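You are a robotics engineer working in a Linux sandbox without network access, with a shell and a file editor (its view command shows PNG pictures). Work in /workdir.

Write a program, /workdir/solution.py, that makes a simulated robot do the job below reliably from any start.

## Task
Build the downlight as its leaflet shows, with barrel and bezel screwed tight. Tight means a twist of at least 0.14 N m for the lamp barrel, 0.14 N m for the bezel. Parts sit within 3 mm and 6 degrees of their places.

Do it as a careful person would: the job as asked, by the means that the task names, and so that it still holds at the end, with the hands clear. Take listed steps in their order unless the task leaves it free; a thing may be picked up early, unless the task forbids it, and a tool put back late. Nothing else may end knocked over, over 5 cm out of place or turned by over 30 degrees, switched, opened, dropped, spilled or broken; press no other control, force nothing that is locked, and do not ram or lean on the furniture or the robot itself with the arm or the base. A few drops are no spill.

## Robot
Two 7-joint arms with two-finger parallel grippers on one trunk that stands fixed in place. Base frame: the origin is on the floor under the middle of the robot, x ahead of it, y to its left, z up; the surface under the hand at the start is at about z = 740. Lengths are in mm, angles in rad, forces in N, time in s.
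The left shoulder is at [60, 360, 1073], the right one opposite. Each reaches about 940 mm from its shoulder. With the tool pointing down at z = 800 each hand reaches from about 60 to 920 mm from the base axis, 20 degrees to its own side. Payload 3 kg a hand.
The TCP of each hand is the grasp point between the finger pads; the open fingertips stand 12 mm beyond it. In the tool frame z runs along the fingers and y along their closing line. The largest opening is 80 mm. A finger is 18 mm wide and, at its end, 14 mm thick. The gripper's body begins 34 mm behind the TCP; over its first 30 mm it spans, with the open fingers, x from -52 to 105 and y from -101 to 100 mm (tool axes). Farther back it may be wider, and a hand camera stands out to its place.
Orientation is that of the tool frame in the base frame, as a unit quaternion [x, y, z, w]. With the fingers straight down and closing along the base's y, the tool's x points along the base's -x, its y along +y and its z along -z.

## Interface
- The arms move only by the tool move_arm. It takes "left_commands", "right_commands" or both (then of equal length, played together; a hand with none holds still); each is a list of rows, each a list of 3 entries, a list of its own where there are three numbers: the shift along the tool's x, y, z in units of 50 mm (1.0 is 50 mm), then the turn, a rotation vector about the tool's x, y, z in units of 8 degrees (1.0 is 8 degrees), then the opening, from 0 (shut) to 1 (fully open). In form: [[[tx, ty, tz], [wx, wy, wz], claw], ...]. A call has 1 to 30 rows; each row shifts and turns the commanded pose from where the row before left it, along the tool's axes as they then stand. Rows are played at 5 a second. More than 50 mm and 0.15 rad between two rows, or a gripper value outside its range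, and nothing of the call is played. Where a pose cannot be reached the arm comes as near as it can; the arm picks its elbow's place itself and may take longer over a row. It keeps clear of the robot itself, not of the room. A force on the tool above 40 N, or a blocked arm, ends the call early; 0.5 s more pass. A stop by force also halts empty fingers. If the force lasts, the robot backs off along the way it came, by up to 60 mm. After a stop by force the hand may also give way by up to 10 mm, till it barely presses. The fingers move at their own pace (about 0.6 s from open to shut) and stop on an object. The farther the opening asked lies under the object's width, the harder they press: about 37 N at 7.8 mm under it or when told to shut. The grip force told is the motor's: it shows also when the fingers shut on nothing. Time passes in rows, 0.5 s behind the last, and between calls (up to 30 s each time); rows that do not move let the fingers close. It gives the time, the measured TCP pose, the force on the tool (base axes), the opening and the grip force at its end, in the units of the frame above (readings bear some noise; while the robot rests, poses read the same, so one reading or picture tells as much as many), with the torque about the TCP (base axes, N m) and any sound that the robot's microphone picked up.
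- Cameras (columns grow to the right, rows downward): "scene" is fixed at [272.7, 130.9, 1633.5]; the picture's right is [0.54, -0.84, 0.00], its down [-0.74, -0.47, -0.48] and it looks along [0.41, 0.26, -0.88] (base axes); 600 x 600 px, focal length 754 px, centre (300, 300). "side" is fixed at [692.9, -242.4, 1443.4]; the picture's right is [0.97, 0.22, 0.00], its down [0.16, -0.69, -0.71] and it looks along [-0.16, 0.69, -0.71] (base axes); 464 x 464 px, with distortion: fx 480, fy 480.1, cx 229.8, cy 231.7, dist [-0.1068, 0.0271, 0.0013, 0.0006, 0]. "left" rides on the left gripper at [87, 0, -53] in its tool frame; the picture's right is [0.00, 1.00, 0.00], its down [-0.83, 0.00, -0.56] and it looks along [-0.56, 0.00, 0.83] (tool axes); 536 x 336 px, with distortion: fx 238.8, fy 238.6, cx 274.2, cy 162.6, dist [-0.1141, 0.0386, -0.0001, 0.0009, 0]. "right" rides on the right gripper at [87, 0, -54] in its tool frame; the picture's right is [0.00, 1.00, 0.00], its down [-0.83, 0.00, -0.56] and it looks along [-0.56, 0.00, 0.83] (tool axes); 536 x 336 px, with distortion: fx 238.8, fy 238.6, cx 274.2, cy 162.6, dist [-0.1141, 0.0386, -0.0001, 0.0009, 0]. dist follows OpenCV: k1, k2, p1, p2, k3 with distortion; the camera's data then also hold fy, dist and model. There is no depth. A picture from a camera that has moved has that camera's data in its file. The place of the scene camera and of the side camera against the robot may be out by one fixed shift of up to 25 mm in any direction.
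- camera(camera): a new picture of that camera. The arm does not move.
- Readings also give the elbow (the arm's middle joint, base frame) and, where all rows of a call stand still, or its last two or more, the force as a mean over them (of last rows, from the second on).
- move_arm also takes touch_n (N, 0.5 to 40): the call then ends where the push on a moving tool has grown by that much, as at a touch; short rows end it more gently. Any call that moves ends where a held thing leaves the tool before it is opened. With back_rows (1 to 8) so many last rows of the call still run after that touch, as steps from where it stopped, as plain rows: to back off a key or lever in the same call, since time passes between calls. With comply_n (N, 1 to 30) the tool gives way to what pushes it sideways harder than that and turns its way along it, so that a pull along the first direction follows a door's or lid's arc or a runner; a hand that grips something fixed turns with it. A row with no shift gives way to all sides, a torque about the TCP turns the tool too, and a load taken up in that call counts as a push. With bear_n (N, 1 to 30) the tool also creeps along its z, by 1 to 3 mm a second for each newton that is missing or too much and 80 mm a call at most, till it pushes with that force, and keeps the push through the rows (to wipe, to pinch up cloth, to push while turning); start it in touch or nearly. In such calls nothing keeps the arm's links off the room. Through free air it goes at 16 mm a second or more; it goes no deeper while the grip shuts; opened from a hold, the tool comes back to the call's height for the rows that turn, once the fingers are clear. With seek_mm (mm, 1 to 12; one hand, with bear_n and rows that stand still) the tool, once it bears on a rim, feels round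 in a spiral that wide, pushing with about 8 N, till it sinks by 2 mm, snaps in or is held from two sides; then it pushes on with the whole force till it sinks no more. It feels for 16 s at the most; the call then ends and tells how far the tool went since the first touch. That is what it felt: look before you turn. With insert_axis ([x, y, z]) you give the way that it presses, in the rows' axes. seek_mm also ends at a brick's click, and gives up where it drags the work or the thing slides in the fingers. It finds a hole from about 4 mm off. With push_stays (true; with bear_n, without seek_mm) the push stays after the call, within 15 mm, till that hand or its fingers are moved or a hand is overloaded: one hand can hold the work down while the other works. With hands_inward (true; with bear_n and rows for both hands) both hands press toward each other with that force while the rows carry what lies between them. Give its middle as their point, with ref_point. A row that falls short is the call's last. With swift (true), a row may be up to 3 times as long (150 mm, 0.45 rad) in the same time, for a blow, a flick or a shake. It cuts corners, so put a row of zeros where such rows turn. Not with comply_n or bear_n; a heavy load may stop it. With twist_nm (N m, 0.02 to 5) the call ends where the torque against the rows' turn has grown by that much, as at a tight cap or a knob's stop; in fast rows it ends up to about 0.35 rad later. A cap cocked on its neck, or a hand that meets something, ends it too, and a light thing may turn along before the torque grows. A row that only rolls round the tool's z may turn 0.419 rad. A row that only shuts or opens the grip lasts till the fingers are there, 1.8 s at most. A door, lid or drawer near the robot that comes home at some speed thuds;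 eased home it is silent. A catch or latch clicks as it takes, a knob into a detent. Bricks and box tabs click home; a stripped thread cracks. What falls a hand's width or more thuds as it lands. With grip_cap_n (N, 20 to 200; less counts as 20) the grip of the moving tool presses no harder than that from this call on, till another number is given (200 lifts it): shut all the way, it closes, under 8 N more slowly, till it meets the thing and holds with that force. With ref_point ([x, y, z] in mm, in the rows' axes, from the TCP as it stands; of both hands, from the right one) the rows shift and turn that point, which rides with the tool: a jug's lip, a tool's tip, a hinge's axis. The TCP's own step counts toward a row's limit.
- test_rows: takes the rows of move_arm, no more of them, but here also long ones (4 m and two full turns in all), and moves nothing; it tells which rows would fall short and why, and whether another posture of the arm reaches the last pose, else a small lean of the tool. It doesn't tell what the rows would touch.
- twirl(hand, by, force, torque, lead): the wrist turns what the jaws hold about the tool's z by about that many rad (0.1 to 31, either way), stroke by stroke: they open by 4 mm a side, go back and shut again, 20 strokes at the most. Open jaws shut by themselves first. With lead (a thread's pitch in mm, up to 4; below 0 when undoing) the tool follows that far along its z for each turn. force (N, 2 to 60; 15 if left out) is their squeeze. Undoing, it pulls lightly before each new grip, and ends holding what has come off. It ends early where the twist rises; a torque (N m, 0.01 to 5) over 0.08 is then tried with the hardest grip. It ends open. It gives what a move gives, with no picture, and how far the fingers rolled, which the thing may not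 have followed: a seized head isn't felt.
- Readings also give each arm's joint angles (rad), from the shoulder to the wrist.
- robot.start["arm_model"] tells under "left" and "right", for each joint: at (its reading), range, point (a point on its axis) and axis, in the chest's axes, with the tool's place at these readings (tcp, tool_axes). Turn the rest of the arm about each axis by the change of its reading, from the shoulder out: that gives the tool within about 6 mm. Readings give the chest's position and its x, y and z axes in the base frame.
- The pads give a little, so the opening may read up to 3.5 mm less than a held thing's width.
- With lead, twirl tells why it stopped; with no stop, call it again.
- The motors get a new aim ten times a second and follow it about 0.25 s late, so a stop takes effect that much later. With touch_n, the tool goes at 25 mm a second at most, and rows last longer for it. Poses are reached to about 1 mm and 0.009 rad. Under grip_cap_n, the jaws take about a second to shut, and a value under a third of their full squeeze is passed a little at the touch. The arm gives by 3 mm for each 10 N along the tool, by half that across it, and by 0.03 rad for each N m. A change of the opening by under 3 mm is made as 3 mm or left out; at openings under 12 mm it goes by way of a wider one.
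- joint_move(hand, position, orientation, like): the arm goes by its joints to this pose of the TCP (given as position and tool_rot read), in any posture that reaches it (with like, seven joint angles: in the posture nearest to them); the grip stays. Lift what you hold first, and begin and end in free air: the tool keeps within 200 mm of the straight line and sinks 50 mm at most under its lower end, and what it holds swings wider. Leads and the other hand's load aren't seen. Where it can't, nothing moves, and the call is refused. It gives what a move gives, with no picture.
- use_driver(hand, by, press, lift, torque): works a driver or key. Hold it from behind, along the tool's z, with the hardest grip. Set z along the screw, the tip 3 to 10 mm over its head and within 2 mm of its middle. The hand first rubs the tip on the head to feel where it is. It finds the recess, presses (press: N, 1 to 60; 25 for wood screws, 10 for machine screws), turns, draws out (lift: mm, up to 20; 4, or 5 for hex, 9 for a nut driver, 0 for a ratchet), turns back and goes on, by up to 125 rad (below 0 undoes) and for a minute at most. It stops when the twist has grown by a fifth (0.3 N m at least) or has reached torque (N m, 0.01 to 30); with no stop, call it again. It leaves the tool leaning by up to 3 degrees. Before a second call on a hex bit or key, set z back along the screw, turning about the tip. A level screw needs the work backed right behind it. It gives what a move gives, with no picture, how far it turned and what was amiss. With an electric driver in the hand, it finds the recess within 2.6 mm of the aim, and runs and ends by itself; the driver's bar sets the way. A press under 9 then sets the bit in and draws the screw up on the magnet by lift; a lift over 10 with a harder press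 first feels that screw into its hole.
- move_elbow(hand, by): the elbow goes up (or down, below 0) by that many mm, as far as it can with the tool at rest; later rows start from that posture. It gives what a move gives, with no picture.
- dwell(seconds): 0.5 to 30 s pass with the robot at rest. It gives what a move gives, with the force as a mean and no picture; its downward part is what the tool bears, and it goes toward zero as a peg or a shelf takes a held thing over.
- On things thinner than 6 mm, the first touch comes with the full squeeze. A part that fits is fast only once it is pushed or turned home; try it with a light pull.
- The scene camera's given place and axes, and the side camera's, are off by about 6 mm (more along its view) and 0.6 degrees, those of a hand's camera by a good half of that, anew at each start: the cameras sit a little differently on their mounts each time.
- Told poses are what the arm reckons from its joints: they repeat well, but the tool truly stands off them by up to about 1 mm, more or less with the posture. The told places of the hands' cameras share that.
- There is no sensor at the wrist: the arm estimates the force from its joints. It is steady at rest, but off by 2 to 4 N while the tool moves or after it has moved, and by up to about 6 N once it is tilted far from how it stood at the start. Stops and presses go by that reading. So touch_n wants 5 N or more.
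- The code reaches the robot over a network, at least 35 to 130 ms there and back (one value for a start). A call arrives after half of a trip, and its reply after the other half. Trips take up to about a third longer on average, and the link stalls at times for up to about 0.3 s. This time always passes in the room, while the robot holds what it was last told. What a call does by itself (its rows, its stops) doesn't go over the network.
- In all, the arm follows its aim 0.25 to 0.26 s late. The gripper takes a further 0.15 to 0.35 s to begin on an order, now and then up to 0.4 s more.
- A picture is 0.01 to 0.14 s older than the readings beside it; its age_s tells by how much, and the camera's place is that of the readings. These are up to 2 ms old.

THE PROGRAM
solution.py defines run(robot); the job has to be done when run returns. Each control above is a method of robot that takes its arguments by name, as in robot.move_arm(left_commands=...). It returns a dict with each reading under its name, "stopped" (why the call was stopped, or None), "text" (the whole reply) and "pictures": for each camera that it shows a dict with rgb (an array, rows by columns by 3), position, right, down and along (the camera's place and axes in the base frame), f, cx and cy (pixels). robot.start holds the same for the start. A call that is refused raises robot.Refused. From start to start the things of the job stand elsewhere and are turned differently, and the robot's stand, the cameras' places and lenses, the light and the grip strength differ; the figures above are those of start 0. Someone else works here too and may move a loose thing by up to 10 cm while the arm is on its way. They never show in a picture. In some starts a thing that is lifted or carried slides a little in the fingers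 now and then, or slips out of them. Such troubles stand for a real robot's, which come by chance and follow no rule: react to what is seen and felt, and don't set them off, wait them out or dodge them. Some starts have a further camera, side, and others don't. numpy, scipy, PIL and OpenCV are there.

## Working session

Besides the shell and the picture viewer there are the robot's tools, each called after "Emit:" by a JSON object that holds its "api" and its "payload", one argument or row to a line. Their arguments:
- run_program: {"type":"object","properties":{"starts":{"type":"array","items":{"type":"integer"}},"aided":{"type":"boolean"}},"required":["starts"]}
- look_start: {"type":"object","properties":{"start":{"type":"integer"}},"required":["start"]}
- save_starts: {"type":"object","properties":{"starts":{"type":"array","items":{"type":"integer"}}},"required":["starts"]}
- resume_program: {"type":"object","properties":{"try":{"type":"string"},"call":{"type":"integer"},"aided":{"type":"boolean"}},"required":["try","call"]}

Start 0 reads:
time_s: 0.0
left_position: [262.5, 407.8, 1103.0]
left_tool_rot: [0.0, 1.0, -0.001, -0.001]
left_contact_force: [0.0, 0.0, 0.0]
left_ft_torque: [0.0, 0.0, 0.0]
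left_gripper_width: 80.1
left_grasp_force: 0.1
left_joint angles: [0.115, -1.262, -0.246, 2.864, -0.234, 1.531, 0.049]
left_elbow: [-212.0, 412.1, 1244.8]
right_position: [520.4, 18.1, 1100.7]
right_tool_rot: [0.0, 1.0, 0.0, 0.0]
right_contact_force: [0.0, 0.0, 0.0]
right_ft_torque: [0.0, 0.0, 0.0]
right_gripper_width: 80.1
right_grasp_force: 0.1
right_joint angles: [0.611, 0.126, 0.082, 1.833, -0.01, 1.185, 0.695]
right_elbow: [154.9, -284.9, 1375.9]
chest position: [-0.1, -0.1, 1073.1]
chest axes: [[1.0, 0.0, 0.0], [0.0, 1.0, 0.0], [0.0, 0.0, 1.0]]
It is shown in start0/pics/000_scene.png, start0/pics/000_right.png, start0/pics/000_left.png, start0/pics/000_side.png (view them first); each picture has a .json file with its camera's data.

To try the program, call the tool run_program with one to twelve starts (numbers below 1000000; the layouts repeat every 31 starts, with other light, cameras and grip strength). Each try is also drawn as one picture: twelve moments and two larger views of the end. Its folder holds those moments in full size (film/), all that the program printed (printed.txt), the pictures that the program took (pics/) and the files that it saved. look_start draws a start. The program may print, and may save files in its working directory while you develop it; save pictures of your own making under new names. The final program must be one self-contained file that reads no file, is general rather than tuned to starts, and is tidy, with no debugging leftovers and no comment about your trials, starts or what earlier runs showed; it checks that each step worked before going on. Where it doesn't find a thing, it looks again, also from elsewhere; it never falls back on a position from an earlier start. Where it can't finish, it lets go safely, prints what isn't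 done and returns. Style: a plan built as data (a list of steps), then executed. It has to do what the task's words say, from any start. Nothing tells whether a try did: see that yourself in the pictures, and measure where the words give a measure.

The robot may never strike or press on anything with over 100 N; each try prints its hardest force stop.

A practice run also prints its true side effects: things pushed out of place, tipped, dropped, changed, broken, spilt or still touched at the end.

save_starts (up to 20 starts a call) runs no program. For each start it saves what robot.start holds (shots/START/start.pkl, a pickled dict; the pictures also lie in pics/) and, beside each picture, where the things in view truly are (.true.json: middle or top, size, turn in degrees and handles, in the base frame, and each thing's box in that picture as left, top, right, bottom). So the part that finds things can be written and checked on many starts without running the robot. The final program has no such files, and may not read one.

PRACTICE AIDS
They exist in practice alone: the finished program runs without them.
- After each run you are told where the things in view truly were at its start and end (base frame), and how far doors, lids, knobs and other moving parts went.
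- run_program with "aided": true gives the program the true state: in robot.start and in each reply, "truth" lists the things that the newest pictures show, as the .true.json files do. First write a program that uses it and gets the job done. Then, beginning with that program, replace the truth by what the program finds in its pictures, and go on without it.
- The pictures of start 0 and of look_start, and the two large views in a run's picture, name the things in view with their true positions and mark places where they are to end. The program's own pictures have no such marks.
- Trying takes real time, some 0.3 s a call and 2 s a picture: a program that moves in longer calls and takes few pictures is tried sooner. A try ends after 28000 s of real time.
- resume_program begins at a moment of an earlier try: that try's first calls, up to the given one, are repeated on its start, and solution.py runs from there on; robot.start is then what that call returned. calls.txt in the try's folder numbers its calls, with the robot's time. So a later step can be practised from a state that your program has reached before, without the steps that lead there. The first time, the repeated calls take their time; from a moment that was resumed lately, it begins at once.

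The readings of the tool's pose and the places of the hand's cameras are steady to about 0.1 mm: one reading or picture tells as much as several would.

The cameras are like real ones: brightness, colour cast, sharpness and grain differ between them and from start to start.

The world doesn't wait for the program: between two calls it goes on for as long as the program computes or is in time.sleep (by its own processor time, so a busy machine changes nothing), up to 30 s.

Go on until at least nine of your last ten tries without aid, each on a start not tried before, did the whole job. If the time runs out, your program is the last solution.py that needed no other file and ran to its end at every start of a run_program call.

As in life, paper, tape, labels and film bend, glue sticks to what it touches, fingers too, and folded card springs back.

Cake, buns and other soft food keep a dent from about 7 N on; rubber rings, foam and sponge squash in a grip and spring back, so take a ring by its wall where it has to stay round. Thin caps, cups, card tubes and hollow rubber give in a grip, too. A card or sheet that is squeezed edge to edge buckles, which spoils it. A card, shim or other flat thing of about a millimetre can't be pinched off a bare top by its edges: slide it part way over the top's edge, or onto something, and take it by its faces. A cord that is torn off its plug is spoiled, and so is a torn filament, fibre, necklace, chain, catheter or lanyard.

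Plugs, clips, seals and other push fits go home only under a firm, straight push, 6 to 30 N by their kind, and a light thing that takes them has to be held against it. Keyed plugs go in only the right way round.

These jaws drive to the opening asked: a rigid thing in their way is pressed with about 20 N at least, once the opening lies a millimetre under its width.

```bash
cd /workdir; ls -laR . | head -50; cat start0/pics/*.json; nproc; python3 -V
```

```text
.:
total 16
drwxr-xr-x  4 agent agent 4096 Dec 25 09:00 .
drwxr-xr-x 22 root  root  4096 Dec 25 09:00 ..
drwxr-xr-x  2 agent agent 4096 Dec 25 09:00 pics
drwxr-xr-x  3 agent agent 4096 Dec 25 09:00 start0

./pics:
total 8
drwxr-xr-x 2 agent agent 4096 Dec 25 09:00 .
drwxr-xr-x 4 agent agent 4096 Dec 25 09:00 ..

./start0:
total 12
drwxr-xr-x 3 agent agent 4096 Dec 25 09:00 .
drwxr-xr-x 4 agent agent 4096 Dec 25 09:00 ..
drwxr-xr-x 2 agent agent 4096 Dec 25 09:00 pics

./start0/pics:
total 1220
drwxr-xr-x 2 agent agent   4096 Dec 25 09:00 .
drwxr-xr-x 3 agent agent   4096 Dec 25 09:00 ..
-rw-r--r-- 1 agent agent    273 Jan  1  1970 000_left.json
-rw-r--r-- 1 agent agent 219330 Jan  1  1970 000_left.png
-rw-r--r-- 1 agent agent    271 Jan  1  1970 000_right.json
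-rw-r--r-- 1 agent agent 250576 Jan  1  1970 000_right.png
-rw-r--r-- 1 agent agent    195 Jan  1  1970 000_scene.json
-rw-r--r-- 1 agent agent 477713 Jan  1  1970 000_scene.png
-rw-r--r-- 1 agent agent    273 Jan  1  1970 000_side.json
-rw-r--r-- 1 agent agent 269738 Jan  1  1970 000_side.png
{"position": [175.6, 408.0, 1156.3], "right": [-0.0016, 1.0, -0.0012], "down": [0.8282, 0.002, 0.5605], "along": [0.5605, -0.0001, -0.8282], "f": 238.8, "cx": 274.2, "cy": 162.6, "fy": 238.6, "dist": [-0.1141, 0.0386, -0.0001, 0.0009, 0], "model": "radial", "age_s": 0.042}{"position": [434.3, 18.6, 1154.9], "right": [-0.0013, 1.0, 0.0002], "down": [0.8278, 0.0009, 0.5611], "along": [0.5611, 0.0009, -0.8278], "f": 238.8, "cx": 274.2, "cy": 162.6, "fy": 238.6, "dist": [-0.1141, 0.0386, -0.0001, 0.0009, 0], "model": "radial", "age_s": 0.017}{"position": [272.7, 130.9, 1633.5], "right": [0.5356, -0.8444, 0.0], "down": [-0.7404, -0.4697, -0.4808], "along": [0.406, 0.2576, -0.8768], "f": 753.5, "cx": 300.0, "cy": 300.0, "age_s": 0.023}{"position": [692.9, -242.4, 1443.4], "right": [0.9749, 0.2225, 0.0], "down": [0.1569, -0.6875, -0.7091], "along": [-0.1578, 0.6913, -0.7051], "f": 480.0, "cx": 229.8, "cy": 231.7, "fy": 480.1, "dist": [-0.1068, 0.0271, 0.0013, 0.0006, 0], "model": "radial", "age_s": 0.02}2
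Python 3.13.15
```

View /workdir/start0/pics/000_scene.png

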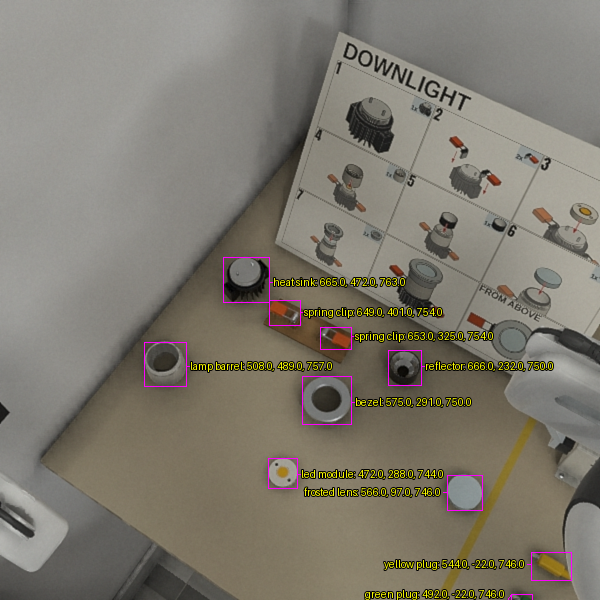

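View /workdir/start0/pics/000_right.png

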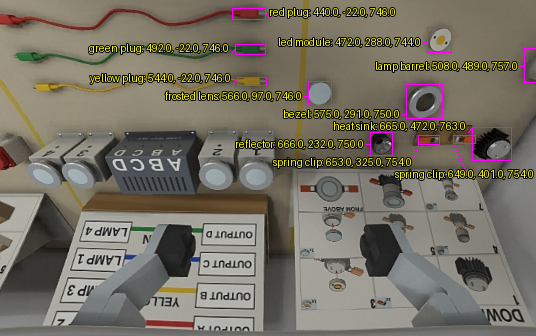

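View /workdir/start0/pics/000_left.png

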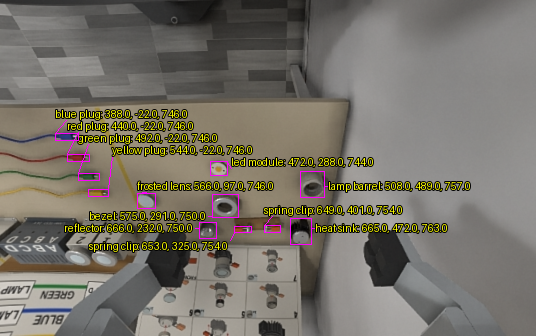

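View /workdir/start0/pics/000_side.png

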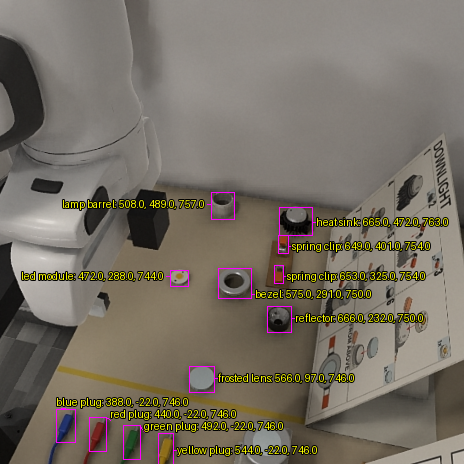

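Emit:
{"api": "save_starts", "payload": {
  "starts": [0,1,2,3,4,5,6,7,8,9,10,11,12,13,14,15]
}}

```text
shots/0: start.pkl, pics/000_scene.true.json, pics/000_right.true.json, pics/000_left.true.json, pics/000_side.true.json
shots/1: start.pkl, pics/000_scene.true.json, pics/000_right.true.json, pics/000_left.true.json, pics/000_side.true.json
shots/2: start.pkl, pics/000_scene.true.json, pics/000_right.true.json, pics/000_left.true.json, pics/000_side.true.json
shots/3: start.pkl, pics/000_scene.true.json, pics/000_right.true.json, pics/000_left.true.json, pics/000_side.true.json
shots/4: start.pkl, pics/000_scene.true.json, pics/000_right.true.json, pics/000_left.true.json, pics/000_side.true.json
shots/5: start.pkl, pics/000_scene.true.json, pics/000_right.true.json, pics/000_left.true.json, pics/000_side.true.json
shots/6: start.pkl, pics/000_scene.true.json, pics/000_right.true.json, pics/000_left.true.json, pics/000_side.true.json
shots/7: start.pkl, pics/000_scene.true.json, pics/000_right.true.json, pics/000_left.true.json, pics/000_side.true.json
shots/8: start.pkl, pics/000_scene.true.json, pics/000_right.true.json, pics/000_left.true.json, pics/000_side.true.json
shots/9: start.pkl, pics/000_scene.true.json, pics/000_right.true.json, pics/000_left.true.json, pics/000_side.true.json
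shots/10: start.pkl, pics/000_scene.true.json, pics/000_right.true.json, pics/000_left.true.json, pics/000_side.true.json
shots/11: start.pkl, pics/000_scene.true.json, pics/000_right.true.json, pics/000_left.true.json, pics/000_side.true.json
shots/12: start.pkl, pics/000_scene.true.json, pics/000_right.true.json, pics/000_left.true.json, pics/000_side.true.json
shots/13: start.pkl, pics/000_scene.true.json, pics/000_right.true.json, pics/000_left.true.json, pics/000_side.true.json
shots/14: start.pkl, pics/000_scene.true.json, pics/000_right.true.json, pics/000_left.true.json, pics/000_side.true.json
shots/15: start.pkl, pics/000_scene.true.json, pics/000_right.true.json, pics/000_left.true.json, pics/000_side.true.json
```

```bash
cd /workdir; ls -R shots | head -40; cat shots/0/pics/*scene.true.json; python3 -c "
import pickle
d=pickle.load(open('shots/0/start.pkl','rb'))
for k,v in d.items():
    if k!='pictures': print(k,':',v)
"; pip list 2>/dev/null; free -g
```

```text
shots:
0
1
10
11
12
13
14
15
2
3
4
5
6
7
8
9

shots/0:
pics
start.pkl

shots/0/pics:
000_left.json
000_left.png
000_left.true.json
000_right.json
000_right.png
000_right.true.json
000_scene.json
000_scene.png
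000_scene.true.json
000_side.json
000_side.png
000_side.true.json

shots/1:
pics
start.pkl

{"time_s": 0.0, "things": [{"name": "heat sink", "centre": [665.0, 472.0, 763.0], "size": [64.0, 50.0, 46.0], "yaw": 162.0, "tilt": 0, "foot_top_z": [740.0, 786.0], "box": [223, 257, 269, 302]}, {"name": "led module", "centre": [472.0, 288.0, 744.0], "size": [34.0, 34.0, 8.0], "yaw": 71.0, "tilt": 0, "foot_top_z": [740.0, 748.0], "box": [268, 458, 297, 488]}, {"name": "spring clip", "centre": [653.0, 325.0, 754.0], "size": [39.0, 15.0, 18.0], "yaw": -87.0, "tilt": 0, "foot_top_z": [745.0, 763.0], "box": [320, 327, 351, 349]}, {"name": "spring clip", "centre": [649.0, 401.0, 754.0], "size": [39.0, 15.0, 18.0], "yaw": 93.0, "tilt": 0, "foot_top_z": [745.0, 763.0], "box": [269, 300, 300, 325]}, {"name": "reflector", "centre": [666.0, 232.0, 750.0], "size": [40.0, 40.0, 20.0], "yaw": 140.0, "tilt": 0, "foot_top_z": [740.0, 760.0], "box": [388, 350, 421, 385]}, {"name": "frosted lens", "centre": [566.0, 97.0, 746.0], "size": [40.0, 40.0, 12.0], "yaw": -16.0, "tilt": 0, "foot_top_z": [740.0, 752.0], "box": [447, 475, 482, 510]}, {"name": "lamp barrel", "centre": [508.0, 489.0, 757.0], "size": [48.0, 48.0, 34.0], "yaw": 157.0, "tilt": 0, "foot_top_z": [740.0, 774.0], "box": [144, 342, 186, 386]}, {"name": "bezel", "centre": [575.0, 291.0, 750.0], "size": [60.0, 60.0, 21.0], "yaw": 90.0, "tilt": 0, "foot_top_z": [740.0, 761.0], "box": [302, 376, 351, 424]}, {"name": "yellow plug", "centre": [544.0, -22.0, 746.0], "size": [13.0, 13.0, 50.0], "yaw": 90.0, "tilt": 90, "foot_top_z": [740.0, 753.0], "box": [531, 552, 571, 580]}, {"name": "green plug", "centre": [492.0, -22.0, 746.0], "size": [13.0, 13.0, 50.0], "yaw": 90.0, "tilt": 90, "foot_top_z": [740.0, 753.0], "box": [511, 594, 532, 600]},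 {"name": "red plug", "centre": [440.0, -22.0, 746.0], "size": [13.0, 13.0, 50.0], "yaw": 90.0, "tilt": 90, "foot_top_z": [740.0, 753.0]}, {"name": "blue plug", "centre": [388.0, -22.0, 746.0], "size": [13.0, 13.0, 50.0], "yaw": 90.0, "tilt": 90, "foot_top_z": [740.0, 753.0]}]}stopped : None
text : time_s: 0.0
left_position: [262.5, 407.8, 1103.0]
left_tool_rot: [0.0, 1.0, -0.001, -0.001]
left_contact_force: [0.0, 0.0, 0.0]
left_ft_torque: [0.0, 0.0, 0.0]
left_gripper_width: 80.1
left_grasp_force: 0.1
left_joint angles: [0.115, -1.262, -0.246, 2.864, -0.234, 1.531, 0.049]
left_elbow: [-212.0, 412.1, 1244.8]
right_position: [520.4, 18.1, 1100.7]
right_tool_rot: [0.0, 1.0, 0.0, 0.0]
right_contact_force: [0.0, 0.0, 0.0]
right_ft_torque: [0.0, 0.0, 0.0]
right_gripper_width: 80.1
right_grasp_force: 0.1
right_joint angles: [0.611, 0.126, 0.082, 1.833, -0.01, 1.185, 0.695]
right_elbow: [154.9, -284.9, 1375.9]
chest position: [-0.1, -0.1, 1073.1]
chest axes: [[1.0, 0.0, 0.0], [0.0, 1.0, 0.0], [0.0, 0.0, 1.0]]
time_s : 0.0
left_position : [262.5, 407.8, 1103.0]
left_tool_rot : [0.0, 1.0, -0.001, -0.001]
left_contact_force : [0.0, 0.0, 0.0]
left_ft_torque : [0.0, 0.0, 0.0]
left_gripper_width : 80.1
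left_grasp_force : 0.1
left_joint angles : [0.115, -1.262, -0.246, 2.864, -0.234, 1.531, 0.049]
left_elbow : [-212.0, 412.1, 1244.8]
right_position : [520.4, 18.1, 1100.7]
right_tool_rot : [0.0, 1.0, 0.0, 0.0]
right_contact_force : [0.0, 0.0, 0.0]
right_ft_torque : [0.0, 0.0, 0.0]
right_gripper_width : 80.1
right_grasp_force : 0.1
right_joint angles : [0.611, 0.126, 0.082, 1.833, -0.01, 1.185, 0.695]
right_elbow : [154.9, -284.9, 1375.9]
chest position : [-0.1, -0.1, 1073.1]
chest axes : [[1.0, 0.0, 0.0], [0.0, 1.0, 0.0], [0.0, 0.0, 1.0]]
arm_model : {'left': {'at': [0.11502, -1.26135, -0.24662, 2.86478, -0.23353, 1.53118, 0.04869], 'range': [[-2.86234, 2.86234], [-1.72788, 1.72788], [-2.86234, 2.86234], [0.10472, 3.03687], [-2.86234, 2.86234], [-0.57596, 3.12414], [-3.64774, 2.07694]], 'point': [[60.0, 360.0, 0.0], [60.0, 360.0, 0.0], [-239.0, 394.6, 96.2], [-212.5, 411.8, 172.4], [174.9, 412.3, 237.1], [174.9, 412.3, 237.1], [262.7, 407.9, 130.0]], 'axis': [[0.0, 0.0, -1.0], [0.1148, 0.9934, 0.0], [0.9462, -0.1094, -0.3046], [0.0375, 0.9719, -0.2326], [-0.998, 0.0482, 0.0405], [0.0481, 0.9988, -0.0014], [0.0009, 0.0014, 1.0]], 'slides': [False, False, False, False, False, False, False], 'tcp': [262.6, 407.8, 30.0], 'tool_axes': [[-1.0, -0.0006, 0.0009], [-0.0006, 1.0, -0.0014], [-0.0009, -0.0014, -1.0]]}, 'right': {'at': [0.61034, 0.12549, 0.08133, 1.83242, -0.01047, 1.18438, 0.69447], 'range': [[-2.86234, 2.86234], [-1.72788, 1.72788], [-2.86234, 2.86234], [0.10472, 3.03687], [-2.86234, 2.86234], [-0.57596, 3.12414], [-3.64774, 2.07694]], 'point': [[60.0, -360.0, 0.0], [60.0, -360.0, 0.0], [92.4, -337.3, 313.5], [155.4, -285.1, 303.2], [453.0, -38.0, 234.8], [453.0, -38.0, 234.8], [520.5, 18.3, 127.8]], 'axis': [[0.0, 0.0, 1.0], [-0.5732, 0.8194, 0.0], [0.1026, 0.0718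, 0.9921], [-0.6373, 0.7705, 0.0102], [0.7112, 0.5932, -0.3772], [-0.6404, 0.768, 0.0004], [-0.0005, 0.0001, -1.0]], 'slides': [False, False, False, False, False, False, False], 'tcp': [520.5, 18.3, 27.8], 'tool_axes': [[-1.0, -0.0005, 0.0005], [-0.0005, 1.0, 0.0001], [-0.0005, 0.0001, -1.0]]}}
               total        used        free      shared  buff/cache   available
Mem:               3           0           3           0           0           3
Swap:              0           0           0
```

Emit:
{"api": "save_starts", "payload": {
  "starts": [16,17,18,19,20,21,22,23,24,25,26,27,28,29,30]
}}

```text
shots/16: start.pkl, pics/000_scene.true.json, pics/000_right.true.json, pics/000_left.true.json, pics/000_side.true.json
shots/17: start.pkl, pics/000_scene.true.json, pics/000_right.true.json, pics/000_left.true.json, pics/000_side.true.json
shots/18: start.pkl, pics/000_scene.true.json, pics/000_right.true.json, pics/000_left.true.json, pics/000_side.true.json
shots/19: start.pkl, pics/000_scene.true.json, pics/000_right.true.json, pics/000_left.true.json, pics/000_side.true.json
shots/20: start.pkl, pics/000_scene.true.json, pics/000_right.true.json, pics/000_left.true.json, pics/000_side.true.json
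shots/21: start.pkl, pics/000_scene.true.json, pics/000_right.true.json, pics/000_left.true.json, pics/000_side.true.json
shots/22: start.pkl, pics/000_scene.true.json, pics/000_right.true.json, pics/000_left.true.json, pics/000_side.true.json
shots/23: start.pkl, pics/000_scene.true.json, pics/000_right.true.json, pics/000_left.true.json, pics/000_side.true.json
shots/24: start.pkl, pics/000_scene.true.json, pics/000_right.true.json, pics/000_left.true.json, pics/000_side.true.json
shots/25: start.pkl, pics/000_scene.true.json, pics/000_right.true.json, pics/000_left.true.json, pics/000_side.true.json
shots/26: start.pkl, pics/000_scene.true.json, pics/000_right.true.json, pics/000_left.true.json, pics/000_side.true.json
shots/27: start.pkl, pics/000_scene.true.json, pics/000_right.true.json, pics/000_left.true.json, pics/000_side.true.json
shots/28: start.pkl, pics/000_scene.true.json, pics/000_right.true.json, pics/000_left.true.json, pics/000_side.true.json
shots/29: start.pkl, pics/000_scene.true.json, pics/000_right.true.json, pics/000_left.true.json, pics/000_side.true.json
shots/30: start.pkl, pics/000_scene.true.json, pics/000_right.true.json, pics/000_left.true.json, pics/000_side.true.json
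```

```bash
cd /workdir; cat > mont.py <<'E'
import sys,cv2,numpy as np
def mont(files,cols,out,scale=1,labels=None):
    ims=[cv2.imread(f) if isinstance(f,str) else f for f in files]
    ims=[i if i is not None else np.zeros((10,10,3),np.uint8) for i in ims]
    if scale!=1: ims=[cv2.resize(i,None,fx=scale,fy=scale,interpolation=cv2.INTER_CUBIC if scale>1 else cv2.INTER_AREA) for i in ims]
    h=max(i.shape[0] for i in ims);w=max(i.shape[1] for i in ims)
    rows=(len(ims)+cols-1)//cols
    M=np.zeros((rows*h,cols*w,3),np.uint8)
    for k,i in enumerate(ims):
        y,x=k//cols*h,k%cols*w
        M[y:y+i.shape[0],x:x+i.shape[1]]=i
        if labels: cv2.putText(M,str(labels[k]),(x+3,y+14),0,0.5,(0,255,255),1)
    cv2.imwrite(out,M)
E
python3 -c "
from mont import *
mont([f'shots/{i}/pics/000_scene.png' for i in range(1,10)],3,'pics/m1.png',labels=range(1,10))
"
python3 - <<'E'
import pickle,json,glob
for s in range(31):
    try: d=pickle.load(open(f'shots/{s}/start.pkl','rb'))
    except: continue
    print(s,list(d['pictures']),d['left_position'],d['right_position'],d['chest position'])
    th={}
    for f in glob.glob(f'shots/{s}/pics/*.true.json'):
        for t in json.load(open(f))['things']:
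            th[(t['name'],tuple(t['centre']))]=t
    for k,t in sorted(th.items()):
        if s<4: print('    ',t['name'],t['centre'],t['size'],t['yaw'],t['tilt'],t['foot_top_z'])
E
```

```text
0 ['scene', 'right', 'left', 'side'] [262.5, 407.8, 1103.0] [520.4, 18.1, 1100.7] [-0.1, -0.1, 1073.1]
     bezel [575.0, 291.0, 750.0] [60.0, 60.0, 21.0] 90.0 0 [740.0, 761.0]
     blue plug [388.0, -22.0, 746.0] [13.0, 13.0, 50.0] 90.0 90 [740.0, 753.0]
     frosted lens [566.0, 97.0, 746.0] [40.0, 40.0, 12.0] -16.0 0 [740.0, 752.0]
     green plug [492.0, -22.0, 746.0] [13.0, 13.0, 50.0] 90.0 90 [740.0, 753.0]
     heat sink [665.0, 472.0, 763.0] [64.0, 50.0, 46.0] 162.0 0 [740.0, 786.0]
     lamp barrel [508.0, 489.0, 757.0] [48.0, 48.0, 34.0] 157.0 0 [740.0, 774.0]
     led module [472.0, 288.0, 744.0] [34.0, 34.0, 8.0] 71.0 0 [740.0, 748.0]
     red plug [440.0, -22.0, 746.0] [13.0, 13.0, 50.0] 90.0 90 [740.0, 753.0]
     reflector [666.0, 232.0, 750.0] [40.0, 40.0, 20.0] 140.0 0 [740.0, 760.0]
     spring clip [649.0, 401.0, 754.0] [39.0, 15.0, 18.0] 93.0 0 [745.0, 763.0]
     spring clip [653.0, 325.0, 754.0] [39.0, 15.0, 18.0] -87.0 0 [745.0, 763.0]
     yellow plug [544.0, -22.0, 746.0] [13.0, 13.0, 50.0] 90.0 90 [740.0, 753.0]
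1 ['scene', 'right', 'left', 'side'] [435.8, 514.9, 1097.0] [484.4, 30.8, 1081.8] [-0.0, 0.2, 1072.9]
     bezel [781.0, 256.0, 750.0] [60.0, 60.0, 21.0] -163.0 0 [740.0, 761.0]
     blue plug [538.0, 78.0, 746.0] [13.0, 13.0, 50.0] 90.0 90 [740.0, 753.0]
     frosted lens [775.0, 352.0, 746.0] [40.0, 40.0, 12.0] -76.0 0 [740.0, 752.0]
     green plug [642.0, 78.0, 746.0] [13.0, 13.0, 50.0] 90.0 90 [740.0, 753.0]
     heat sink [562.0, 192.0, 763.0] [64.0, 50.0, 46.0] -54.0 0 [740.0, 786.0]
     lamp barrel [634.0, 445.0, 757.0] [48.0, 48.0, 34.0] -132.0 0 [740.0, 774.0]
     led module [585.0, 308.0, 744.0] [34.0, 34.0, 8.0] -151.0 0 [740.0, 748.0]
     red plug [590.0, 78.0, 746.0] [13.0, 13.0, 50.0] 90.0 90 [740.0, 753.0]
     reflector [519.0, 330.0, 750.0] [40.0, 40.0, 20.0] 87.0 0 [740.0, 760.0]
     spring clip [715.0, 567.0, 754.0] [39.0, 15.0, 18.0] 117.0 0 [745.0, 763.0]
     spring clip [750.0, 499.0, 754.0] [39.0, 15.0, 18.0] -63.0 0 [745.0, 763.0]
     yellow plug [694.0, 78.0, 746.0] [13.0, 13.0, 50.0] 90.0 90 [740.0, 753.0]
2 ['scene', 'right', 'left', 'side'] [353.1, 380.0, 1042.0] [563.5, 4.5, 1078.7] [0.0, -0.1, 1073.0]
     bezel [708.0, 77.0, 750.0] [60.0, 60.0, 21.0] 153.0 0 [740.0, 761.0]
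     blue plug [488.0, -22.0, 746.0] [13.0, 13.0, 50.0] 90.0 90 [740.0, 753.0]
     frosted lens [735.0, 175.0, 746.0] [40.0, 40.0, 12.0] -84.0 0 [740.0, 752.0]
     green plug [592.0, -22.0, 746.0] [13.0, 13.0, 50.0] 90.0 90 [740.0, 753.0]
     heat sink [634.0, 307.0, 763.0] [64.0, 50.0, 46.0] -150.0 0 [740.0, 786.0]
     lamp barrel [492.0, 272.0, 757.0] [48.0, 48.0, 34.0] 101.0 0 [740.0, 774.0]
     led module [641.0, 227.0, 744.0] [34.0, 34.0, 8.0] 75.0 0 [740.0, 748.0]
     red plug [540.0, -22.0, 746.0] [13.0, 13.0, 50.0] 90.0 90 [740.0, 753.0]
     reflector [607.0, 58.0, 750.0] [40.0, 40.0, 20.0] 119.0 0 [740.0, 760.0]
     spring clip [737.0, 404.0, 754.0] [39.0, 15.0, 18.0] 123.0 0 [745.0, 763.0]
     spring clip [778.0, 339.0, 754.0] [39.0, 15.0, 18.0] -57.0 0 [745.0, 763.0]
     yellow plug [644.0, -22.0, 746.0] [13.0, 13.0, 50.0] 90.0 90 [740.0, 753.0]
3 ['scene', 'right', 'left', 'side'] [328.3, 453.2, 1102.5] [519.6, 36.9, 1002.7] [0.1, -0.0, 1073.1]
     bezel [698.0, 318.0, 750.0] [60.0, 60.0, 21.0] -75.0 0 [740.0, 761.0]
     blue plug [438.0, 28.0, 746.0] [13.0, 13.0, 50.0] 90.0 90 [740.0, 753.0]
     clip holder [595.0, 326.0, 748.0] [116.0, 44.0, 16.0] -87.0 0 [740.0, 756.0]
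     frosted lens [470.0, 515.0, 746.0] [40.0, 40.0, 12.0] 8.0 0 [740.0, 752.0]
     green plug [542.0, 28.0, 746.0] [13.0, 13.0, 50.0] 90.0 90 [740.0, 753.0]
     heat sink [501.0, 361.0, 763.0] [64.0, 50.0, 46.0] 11.0 0 [740.0, 786.0]
     lamp barrel [602.0, 479.0, 757.0] [48.0, 48.0, 34.0] 57.0 0 [740.0, 774.0]
     led module [420.0, 363.0, 744.0] [34.0, 34.0, 8.0] 168.0 0 [740.0, 748.0]
     red plug [490.0, 28.0, 746.0] [13.0, 13.0, 50.0] 90.0 90 [740.0, 753.0]
     reflector [450.0, 197.0, 750.0] [40.0, 40.0, 20.0] -122.0 0 [740.0, 760.0]
     spring clip [593.0, 365.0, 754.0] [39.0, 15.0, 18.0] 93.0 0 [745.0, 763.0]
     spring clip [597.0, 288.0, 754.0] [39.0, 15.0, 18.0] -87.0 0 [745.0, 763.0]
     yellow plug [594.0, 28.0, 746.0] [13.0, 13.0, 50.0] 90.0 90 [740.0, 753.0]
4 ['scene', 'right', 'left', 'side'] [369.9, 402.5, 1063.8] [406.9, 58.7, 1094.8] [-0.1, -0.1, 1073.0]
5 ['scene', 'right', 'left', 'side'] [429.9, 397.0, 1043.0] [407.7, -52.0, 1095.1] [-0.0, -0.1, 1072.9]
6 ['scene', 'right', 'left', 'side'] [393.4, 330.1, 993.7] [482.8, -41.7, 1036.4] [-0.0, 0.2, 1072.9]
7 ['scene', 'right', 'left', 'side'] [403.4, 410.3, 1098.8] [480.9, -66.1, 1023.1] [-0.0, -0.0, 1073.0]
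8 ['scene', 'right', 'left', 'side'] [402.7, 394.3, 1081.9] [482.5, -51.9, 993.0] [-0.1, 0.1, 1073.1]
9 ['scene', 'right', 'left', 'side'] [306.8, 468.1, 1103.0] [409.1, 36.7, 1098.3] [0.1, -0.1, 1073.1]
10 ['scene', 'right', 'left', 'side'] [447.1, 404.3, 1001.9] [408.3, 48.2, 1063.5] [-0.0, -0.0, 1073.0]
11 ['scene', 'right', 'left', 'side'] [388.6, 361.4, 1098.3] [633.2, 40.5, 1010.7] [0.1, 0.0, 1073.2]
12 ['scene', 'right', 'left', 'side'] [396.3, 338.0, 1012.6] [407.0, -53.1, 1053.8] [-0.0, 0.2, 1073.1]
13 ['scene', 'right', 'left', 'side'] [456.9, 403.2, 1013.7] [519.6, -83.4, 1031.1] [0.0, 0.1, 1073.0]
14 ['scene', 'right', 'left', 'side'] [343.3, 442.4, 1094.2] [408.4, 43.0, 1085.8] [0.0, -0.0, 1073.2]
15 ['scene', 'right', 'left', 'side'] [274.5, 399.9, 1103.2] [567.7, 18.8, 1008.7] [0.1, -0.1, 1073.0]
16 ['scene', 'right', 'left', 'side'] [321.7, 423.9, 1072.1] [483.6, 24.6, 1060.1] [0.1, -0.1, 1072.9]
17 ['scene', 'right', 'left', 'side'] [391.1, 377.4, 1070.4] [603.4, -6.3, 1009.4] [-0.0, -0.0, 1073.0]
18 ['scene', 'right', 'left', 'side'] [379.1, 411.9, 1077.9] [637.4, -29.6, 996.0] [-0.0, -0.1, 1073.0]
19 ['scene', 'right', 'left', 'side'] [426.7, 370.6, 1084.8] [614.9, 37.3, 1004.7] [-0.2, -0.3, 1073.1]
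20 ['scene', 'right', 'left', 'side'] [366.7, 488.0, 1056.4] [405.1, 66.6, 1092.0] [-0.0, -0.1, 1073.1]
21 ['scene', 'right', 'left', 'side'] [289.5, 388.9, 1103.1] [480.7, 66.4, 1031.2] [0.2, -0.1, 1073.0]
22 ['scene', 'right', 'left', 'side'] [347.5, 438.7, 1103.7] [481.3, 59.4, 1027.1] [0.0, -0.1, 1073.0]
23 ['scene', 'right', 'left', 'side'] [342.9, 392.4, 1049.1] [484.8, -9.1, 1035.3] [0.1, -0.0, 1073.1]
24 ['scene', 'right', 'left', 'side'] [351.7, 404.7, 1071.1] [481.7, 58.0, 1027.1] [-0.0, -0.0, 1073.0]
25 ['scene', 'right', 'left', 'side'] [407.6, 483.6, 1039.7] [407.5, 44.4, 1075.2] [0.1, -0.1, 1073.0]
26 ['scene', 'right', 'left', 'side'] [377.9, 419.1, 1095.4] [549.7, 39.2, 1092.5] [0.0, -0.0, 1073.1]
27 ['scene', 'right', 'left', 'side'] [442.0, 380.5, 995.6] [594.7, -24.2, 1020.3] [0.0, 0.0, 1073.0]
28 ['scene', 'right', 'left', 'side'] [385.8, 420.0, 1090.1] [408.9, -37.1, 1088.5] [-0.1, -0.2, 1073.1]
29 ['scene', 'right', 'left', 'side'] [407.5, 401.8, 1002.8] [408.3, 43.7, 1067.7] [-0.0, 0.0, 1073.0]
30 ['scene', 'right', 'left', 'side'] [434.3, 458.2, 1040.9] [482.6, -50.0, 1037.8] [-0.1, 0.1, 1073.1]
```

View /workdir/pics/m1.png

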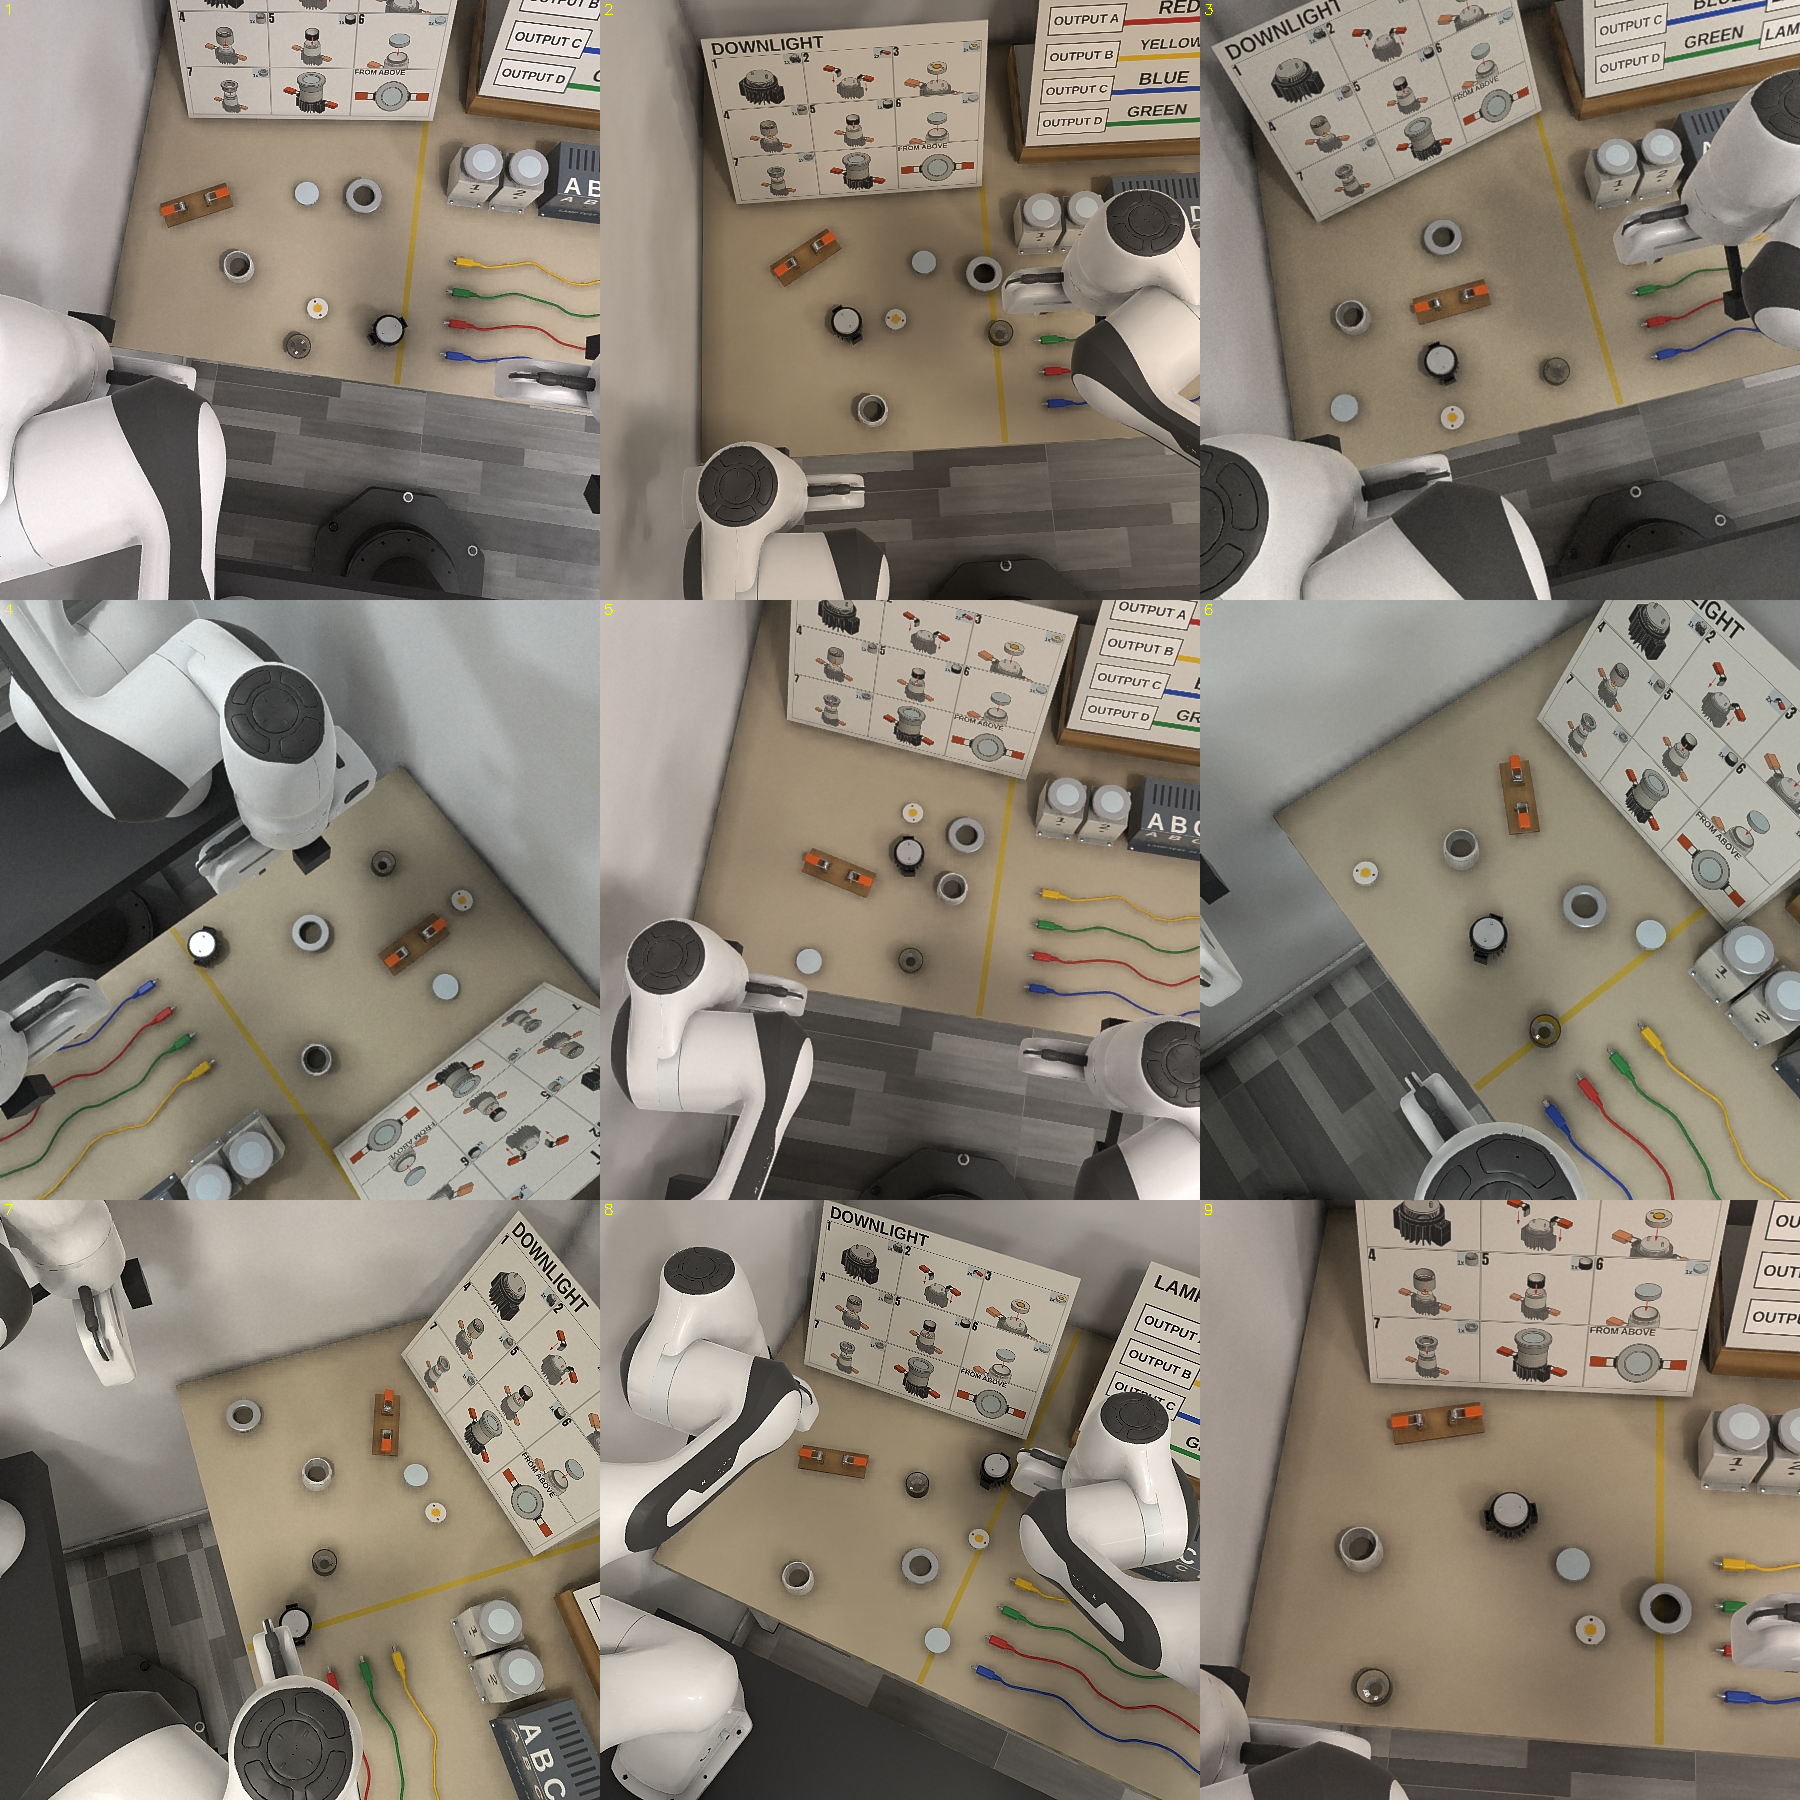

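```bash
cd /workdir; python3 - <<'E'
import pickle,json,glob,numpy as np,cv2
al={}
for s in range(31):
    d=pickle.load(open(f'shots/{s}/start.pkl','rb'))
    th={}
    for f in glob.glob(f'shots/{s}/pics/*.true.json'):
        for t in json.load(open(f))['things']:
            th[(t['name'],tuple(t['centre']))]=t
    print(s,' '.join(f"{t['name'].split()[-1][:4]}({t['centre'][0]:.0f},{t['centre'][1]:.0f}{',%d'%t['yaw'] if t['name'] in('heat sink','spring clip') else ''})" for k,t in sorted(th.items()) if 'plug' not in t['name'] or t['name']=='blue plug'), set(t['foot_top_z'][0] for t in th.values()))
    for k,t in th.items(): al.setdefault(t['name'],[]).append(t['centre'])
for k,v in al.items(): print(k,len(v),np.min(v,0),np.max(v,0))
from mont import *
mont([f'shots/{i}/pics/000_scene.png' for i in range(10,22)],4,'pics/m1.png',labels=range(10,22),scale=0.8)
im=cv2.imread('shots/2/pics/000_scene.png')[10:215,90:400]
cv2.imwrite('pics/l.png',cv2.resize(im,None,fx=5,fy=5,interpolation=cv2.INTER_CUBIC))
E
```

```text
0 beze(575,291) plug(388,-22) lens(566,97) sink(665,472,162) barr(508,489) modu(472,288) refl(666,232) clip(649,401,93) clip(653,325,-87) {745.0, 740.0}
1 beze(781,256) plug(538,78) lens(775,352) sink(562,192,-54) barr(634,445) modu(585,308) refl(519,330) clip(715,567,117) clip(750,499,-63) {745.0, 740.0}
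2 beze(708,77) plug(488,-22) lens(735,175) sink(634,307,-150) barr(492,272) modu(641,227) refl(607,58) clip(737,404,123) clip(778,339,-57) {745.0, 740.0}
3 beze(698,318) plug(438,28) hold(595,326) lens(470,515) sink(501,361,11) barr(602,479) modu(420,363) refl(450,197) clip(593,365,93) clip(597,288,-87) {745.0, 740.0}
4 beze(424,391) plug(338,128) hold(537,516) lens(619,511) sink(341,242,131) barr(587,282) modu(527,623) refl(402,557) clip(537,477,-90) clip(537,554,90) {745.0, 740.0}
5 beze(768,128) plug(538,-22) hold(675,325) lens(522,345) sink(718,216,11) barr(674,138) modu(795,222) refl(549,185) clip(666,288,-103) clip(683,362,77) {745.0, 740.0}
6 beze(788,164) plug(588,-22) lens(835,81) sink(659,207,33) barr(707,332) modu(583,387) refl(642,67) clip(807,320,-120) clip(845,387,60) {745.0, 740.0}
7 beze(528,442) plug(488,-22) lens(774,253) sink(511,74,85) barr(616,301) modu(783,183) refl(583,156) clip(746,324,-112) clip(775,394,68) {745.0, 740.0}
8 beze(399,140) plug(288,-22) hold(511,355) lens(302,66) sink(607,96,169) barr(298,309) modu(486,74) refl(529,205) clip(501,392,105) clip(521,318,-75) char(807,-215) {800.0, 745.0, 740.0}
9 beze(532,111) plug(438,28) lens(580,220) sink(634,298,104) barr(578,472) modu(503,196) refl(418,437) clip(750,438,103) clip(768,363,-77) {745.0, 740.0}
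10 beze(564,206) plug(388,-22) hold(627,373) lens(376,466) sink(497,58,55) barr(625,500) modu(544,311) refl(410,251) clip(620,336,-100) clip(634,411,80) {745.0, 740.0}
11 beze(585,215) plug(388,-22) hold(595,444) leaf(817,286) lens(416,311) sink(533,62,-13) barr(488,291) modu(451,468) refl(398,229) clip(578,409,-116) clip(612,478,64) char(907,-215) {800.0, 745.0, 740.0}
12 beze(652,381) plug(488,-22) lens(633,274) sink(557,193,91) barr(492,85) modu(526,271) refl(698,156) clip(764,381,93) clip(767,304,-87) {745.0, 740.0}
13 beze(508,314) plug(488,-22) hold(700,414) lens(587,43) sink(668,124,-10) barr(689,269) modu(555,152) refl(547,221) clip(683,380,-117) clip(718,448,63) {745.0, 740.0}
14 beze(657,66) plug(388,-22) lens(628,252) sink(519,344,24) barr(456,455) modu(412,342) refl(538,247) clip(633,328,-104) clip(652,402,76) {745.0, 740.0}
15 beze(418,121) plug(388,-22) hold(652,338) leaf(822,229) lens(562,165) sink(502,373,-75) barr(610,456) modu(669,225) refl(493,220) clip(636,303,-114) clip(668,373,66) char(907,-215) {800.0, 745.0, 740.0}
16 beze(614,166) plug(388,78) lens(573,486) sink(627,278,145) barr(539,279) modu(481,316) refl(500,436) clip(657,505,97) clip(667,429,-83) {745.0, 740.0}
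17 beze(739,217) plug(488,-22) leaf(938,231) lens(680,305) sink(625,175,17) barr(684,380) modu(570,386) refl(577,250) clip(758,317,-109) clip(782,390,71) {745.0, 740.0}
18 beze(640,460) plug(488,-22) lens(496,328) sink(598,358,-65) barr(613,150) modu(753,199) refl(602,270) clip(736,339,-108) clip(760,411,72) char(1007,-215) {800.0, 745.0, 740.0}
19 beze(367,141) plug(388,-22) hold(712,262) leaf(865,245) lens(710,111) sink(498,192,166) barr(420,326) modu(539,391) refl(585,161) clip(711,300,90) clip(712,224,-90) char(907,-215) {800.0, 745.0, 740.0}
20 beze(663,139) plug(438,28) hold(608,391) lens(472,447) sink(661,257,-145) barr(440,222) modu(710,423) refl(516,517) clip(608,353,-90) clip(609,429,90) {745.0, 740.0}
21 beze(677,81) plug(438,-22) hold(688,254) lens(583,105) sink(486,315,39) barr(596,386) modu(475,463) refl(568,277) clip(683,292,97) clip(693,216,-83) {745.0, 740.0}
22 beze(689,208) plug(488,-22) lens(742,122) sink(570,485,1) barr(504,300) modu(553,199) refl(577,118) clip(708,361,124) clip(751,297,-56) {745.0, 740.0}
23 beze(713,151) plug(488,28) lens(796,276) sink(668,263,-34) barr(550,331) modu(655,538) refl(459,303) clip(699,363,-125) clip(743,426,55) {745.0, 740.0}
24 beze(683,282) plug(438,28) lens(513,228) sink(567,479,126) barr(629,186) modu(477,433) refl(562,354) clip(672,373,-97) clip(681,449,83) {745.0, 740.0}
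25 beze(471,201) plug(438,78) hold(692,402) lens(661,158) sink(636,271,32) barr(563,373) modu(586,579) refl(544,297) clip(667,373,-130) clip(716,432,50) {745.0, 740.0}
26 beze(514,263) plug(388,-22) lens(665,92) sink(519,395,-19) barr(535,98) modu(416,364) refl(411,43) clip(657,281,-99) clip(668,356,81) {745.0, 740.0}
27 beze(505,205) plug(438,-22) hold(658,438) lens(518,459) sink(552,110,-23) barr(631,292) modu(708,275) refl(711,125) clip(644,402,-111) clip(672,474,69) char(957,-215) {800.0, 745.0, 740.0}
28 beze(720,181) plug(538,-22) lens(532,321) sink(613,220,21) barr(601,422) modu(810,357) refl(535,98) clip(677,373,96) clip(685,297,-84) {745.0, 740.0}
29 beze(648,474) plug(538,-22) lens(764,235) sink(699,374,-85) barr(557,237) modu(751,139) refl(588,343) clip(782,422,93) clip(785,346,-87) {745.0, 740.0}
30 beze(716,479) plug(488,28) lens(566,307) sink(509,160,-104) barr(501,445) modu(674,197) refl(660,96) clip(752,274,-99) clip(764,350,81) {745.0, 740.0}
heat sink 31 [341.  58. 763.] [718. 485. 763.]
led module 31 [412.  74. 744.] [810. 623. 744.]
spring clip 62 [501. 216. 754.] [845. 567. 754.]
reflector 31 [398.  43. 750.] [711. 557. 750.]
frosted lens 31 [302.  43. 746.] [835. 515. 746.]
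lamp barrel 31 [298.  85. 757.] [707. 500. 757.]
bezel 31 [367.  66. 750.] [788. 479. 750.]
yellow plug 30 [444. -22. 746.] [744. 128. 746.]
green plug 31 [392. -22. 746.] [692. 128. 746.]
red plug 31 [340. -22. 746.] [640. 128. 746.]
blue plug 31 [288. -22. 746.] [588. 128. 746.]
clip holder 13 [511. 254. 748.] [712. 516. 748.]
wiring chart 6 [ 807. -215.  933.] [1007. -215.  933.]
downlight leaflet 4 [817. 229. 873.] [938. 286. 873.]
```

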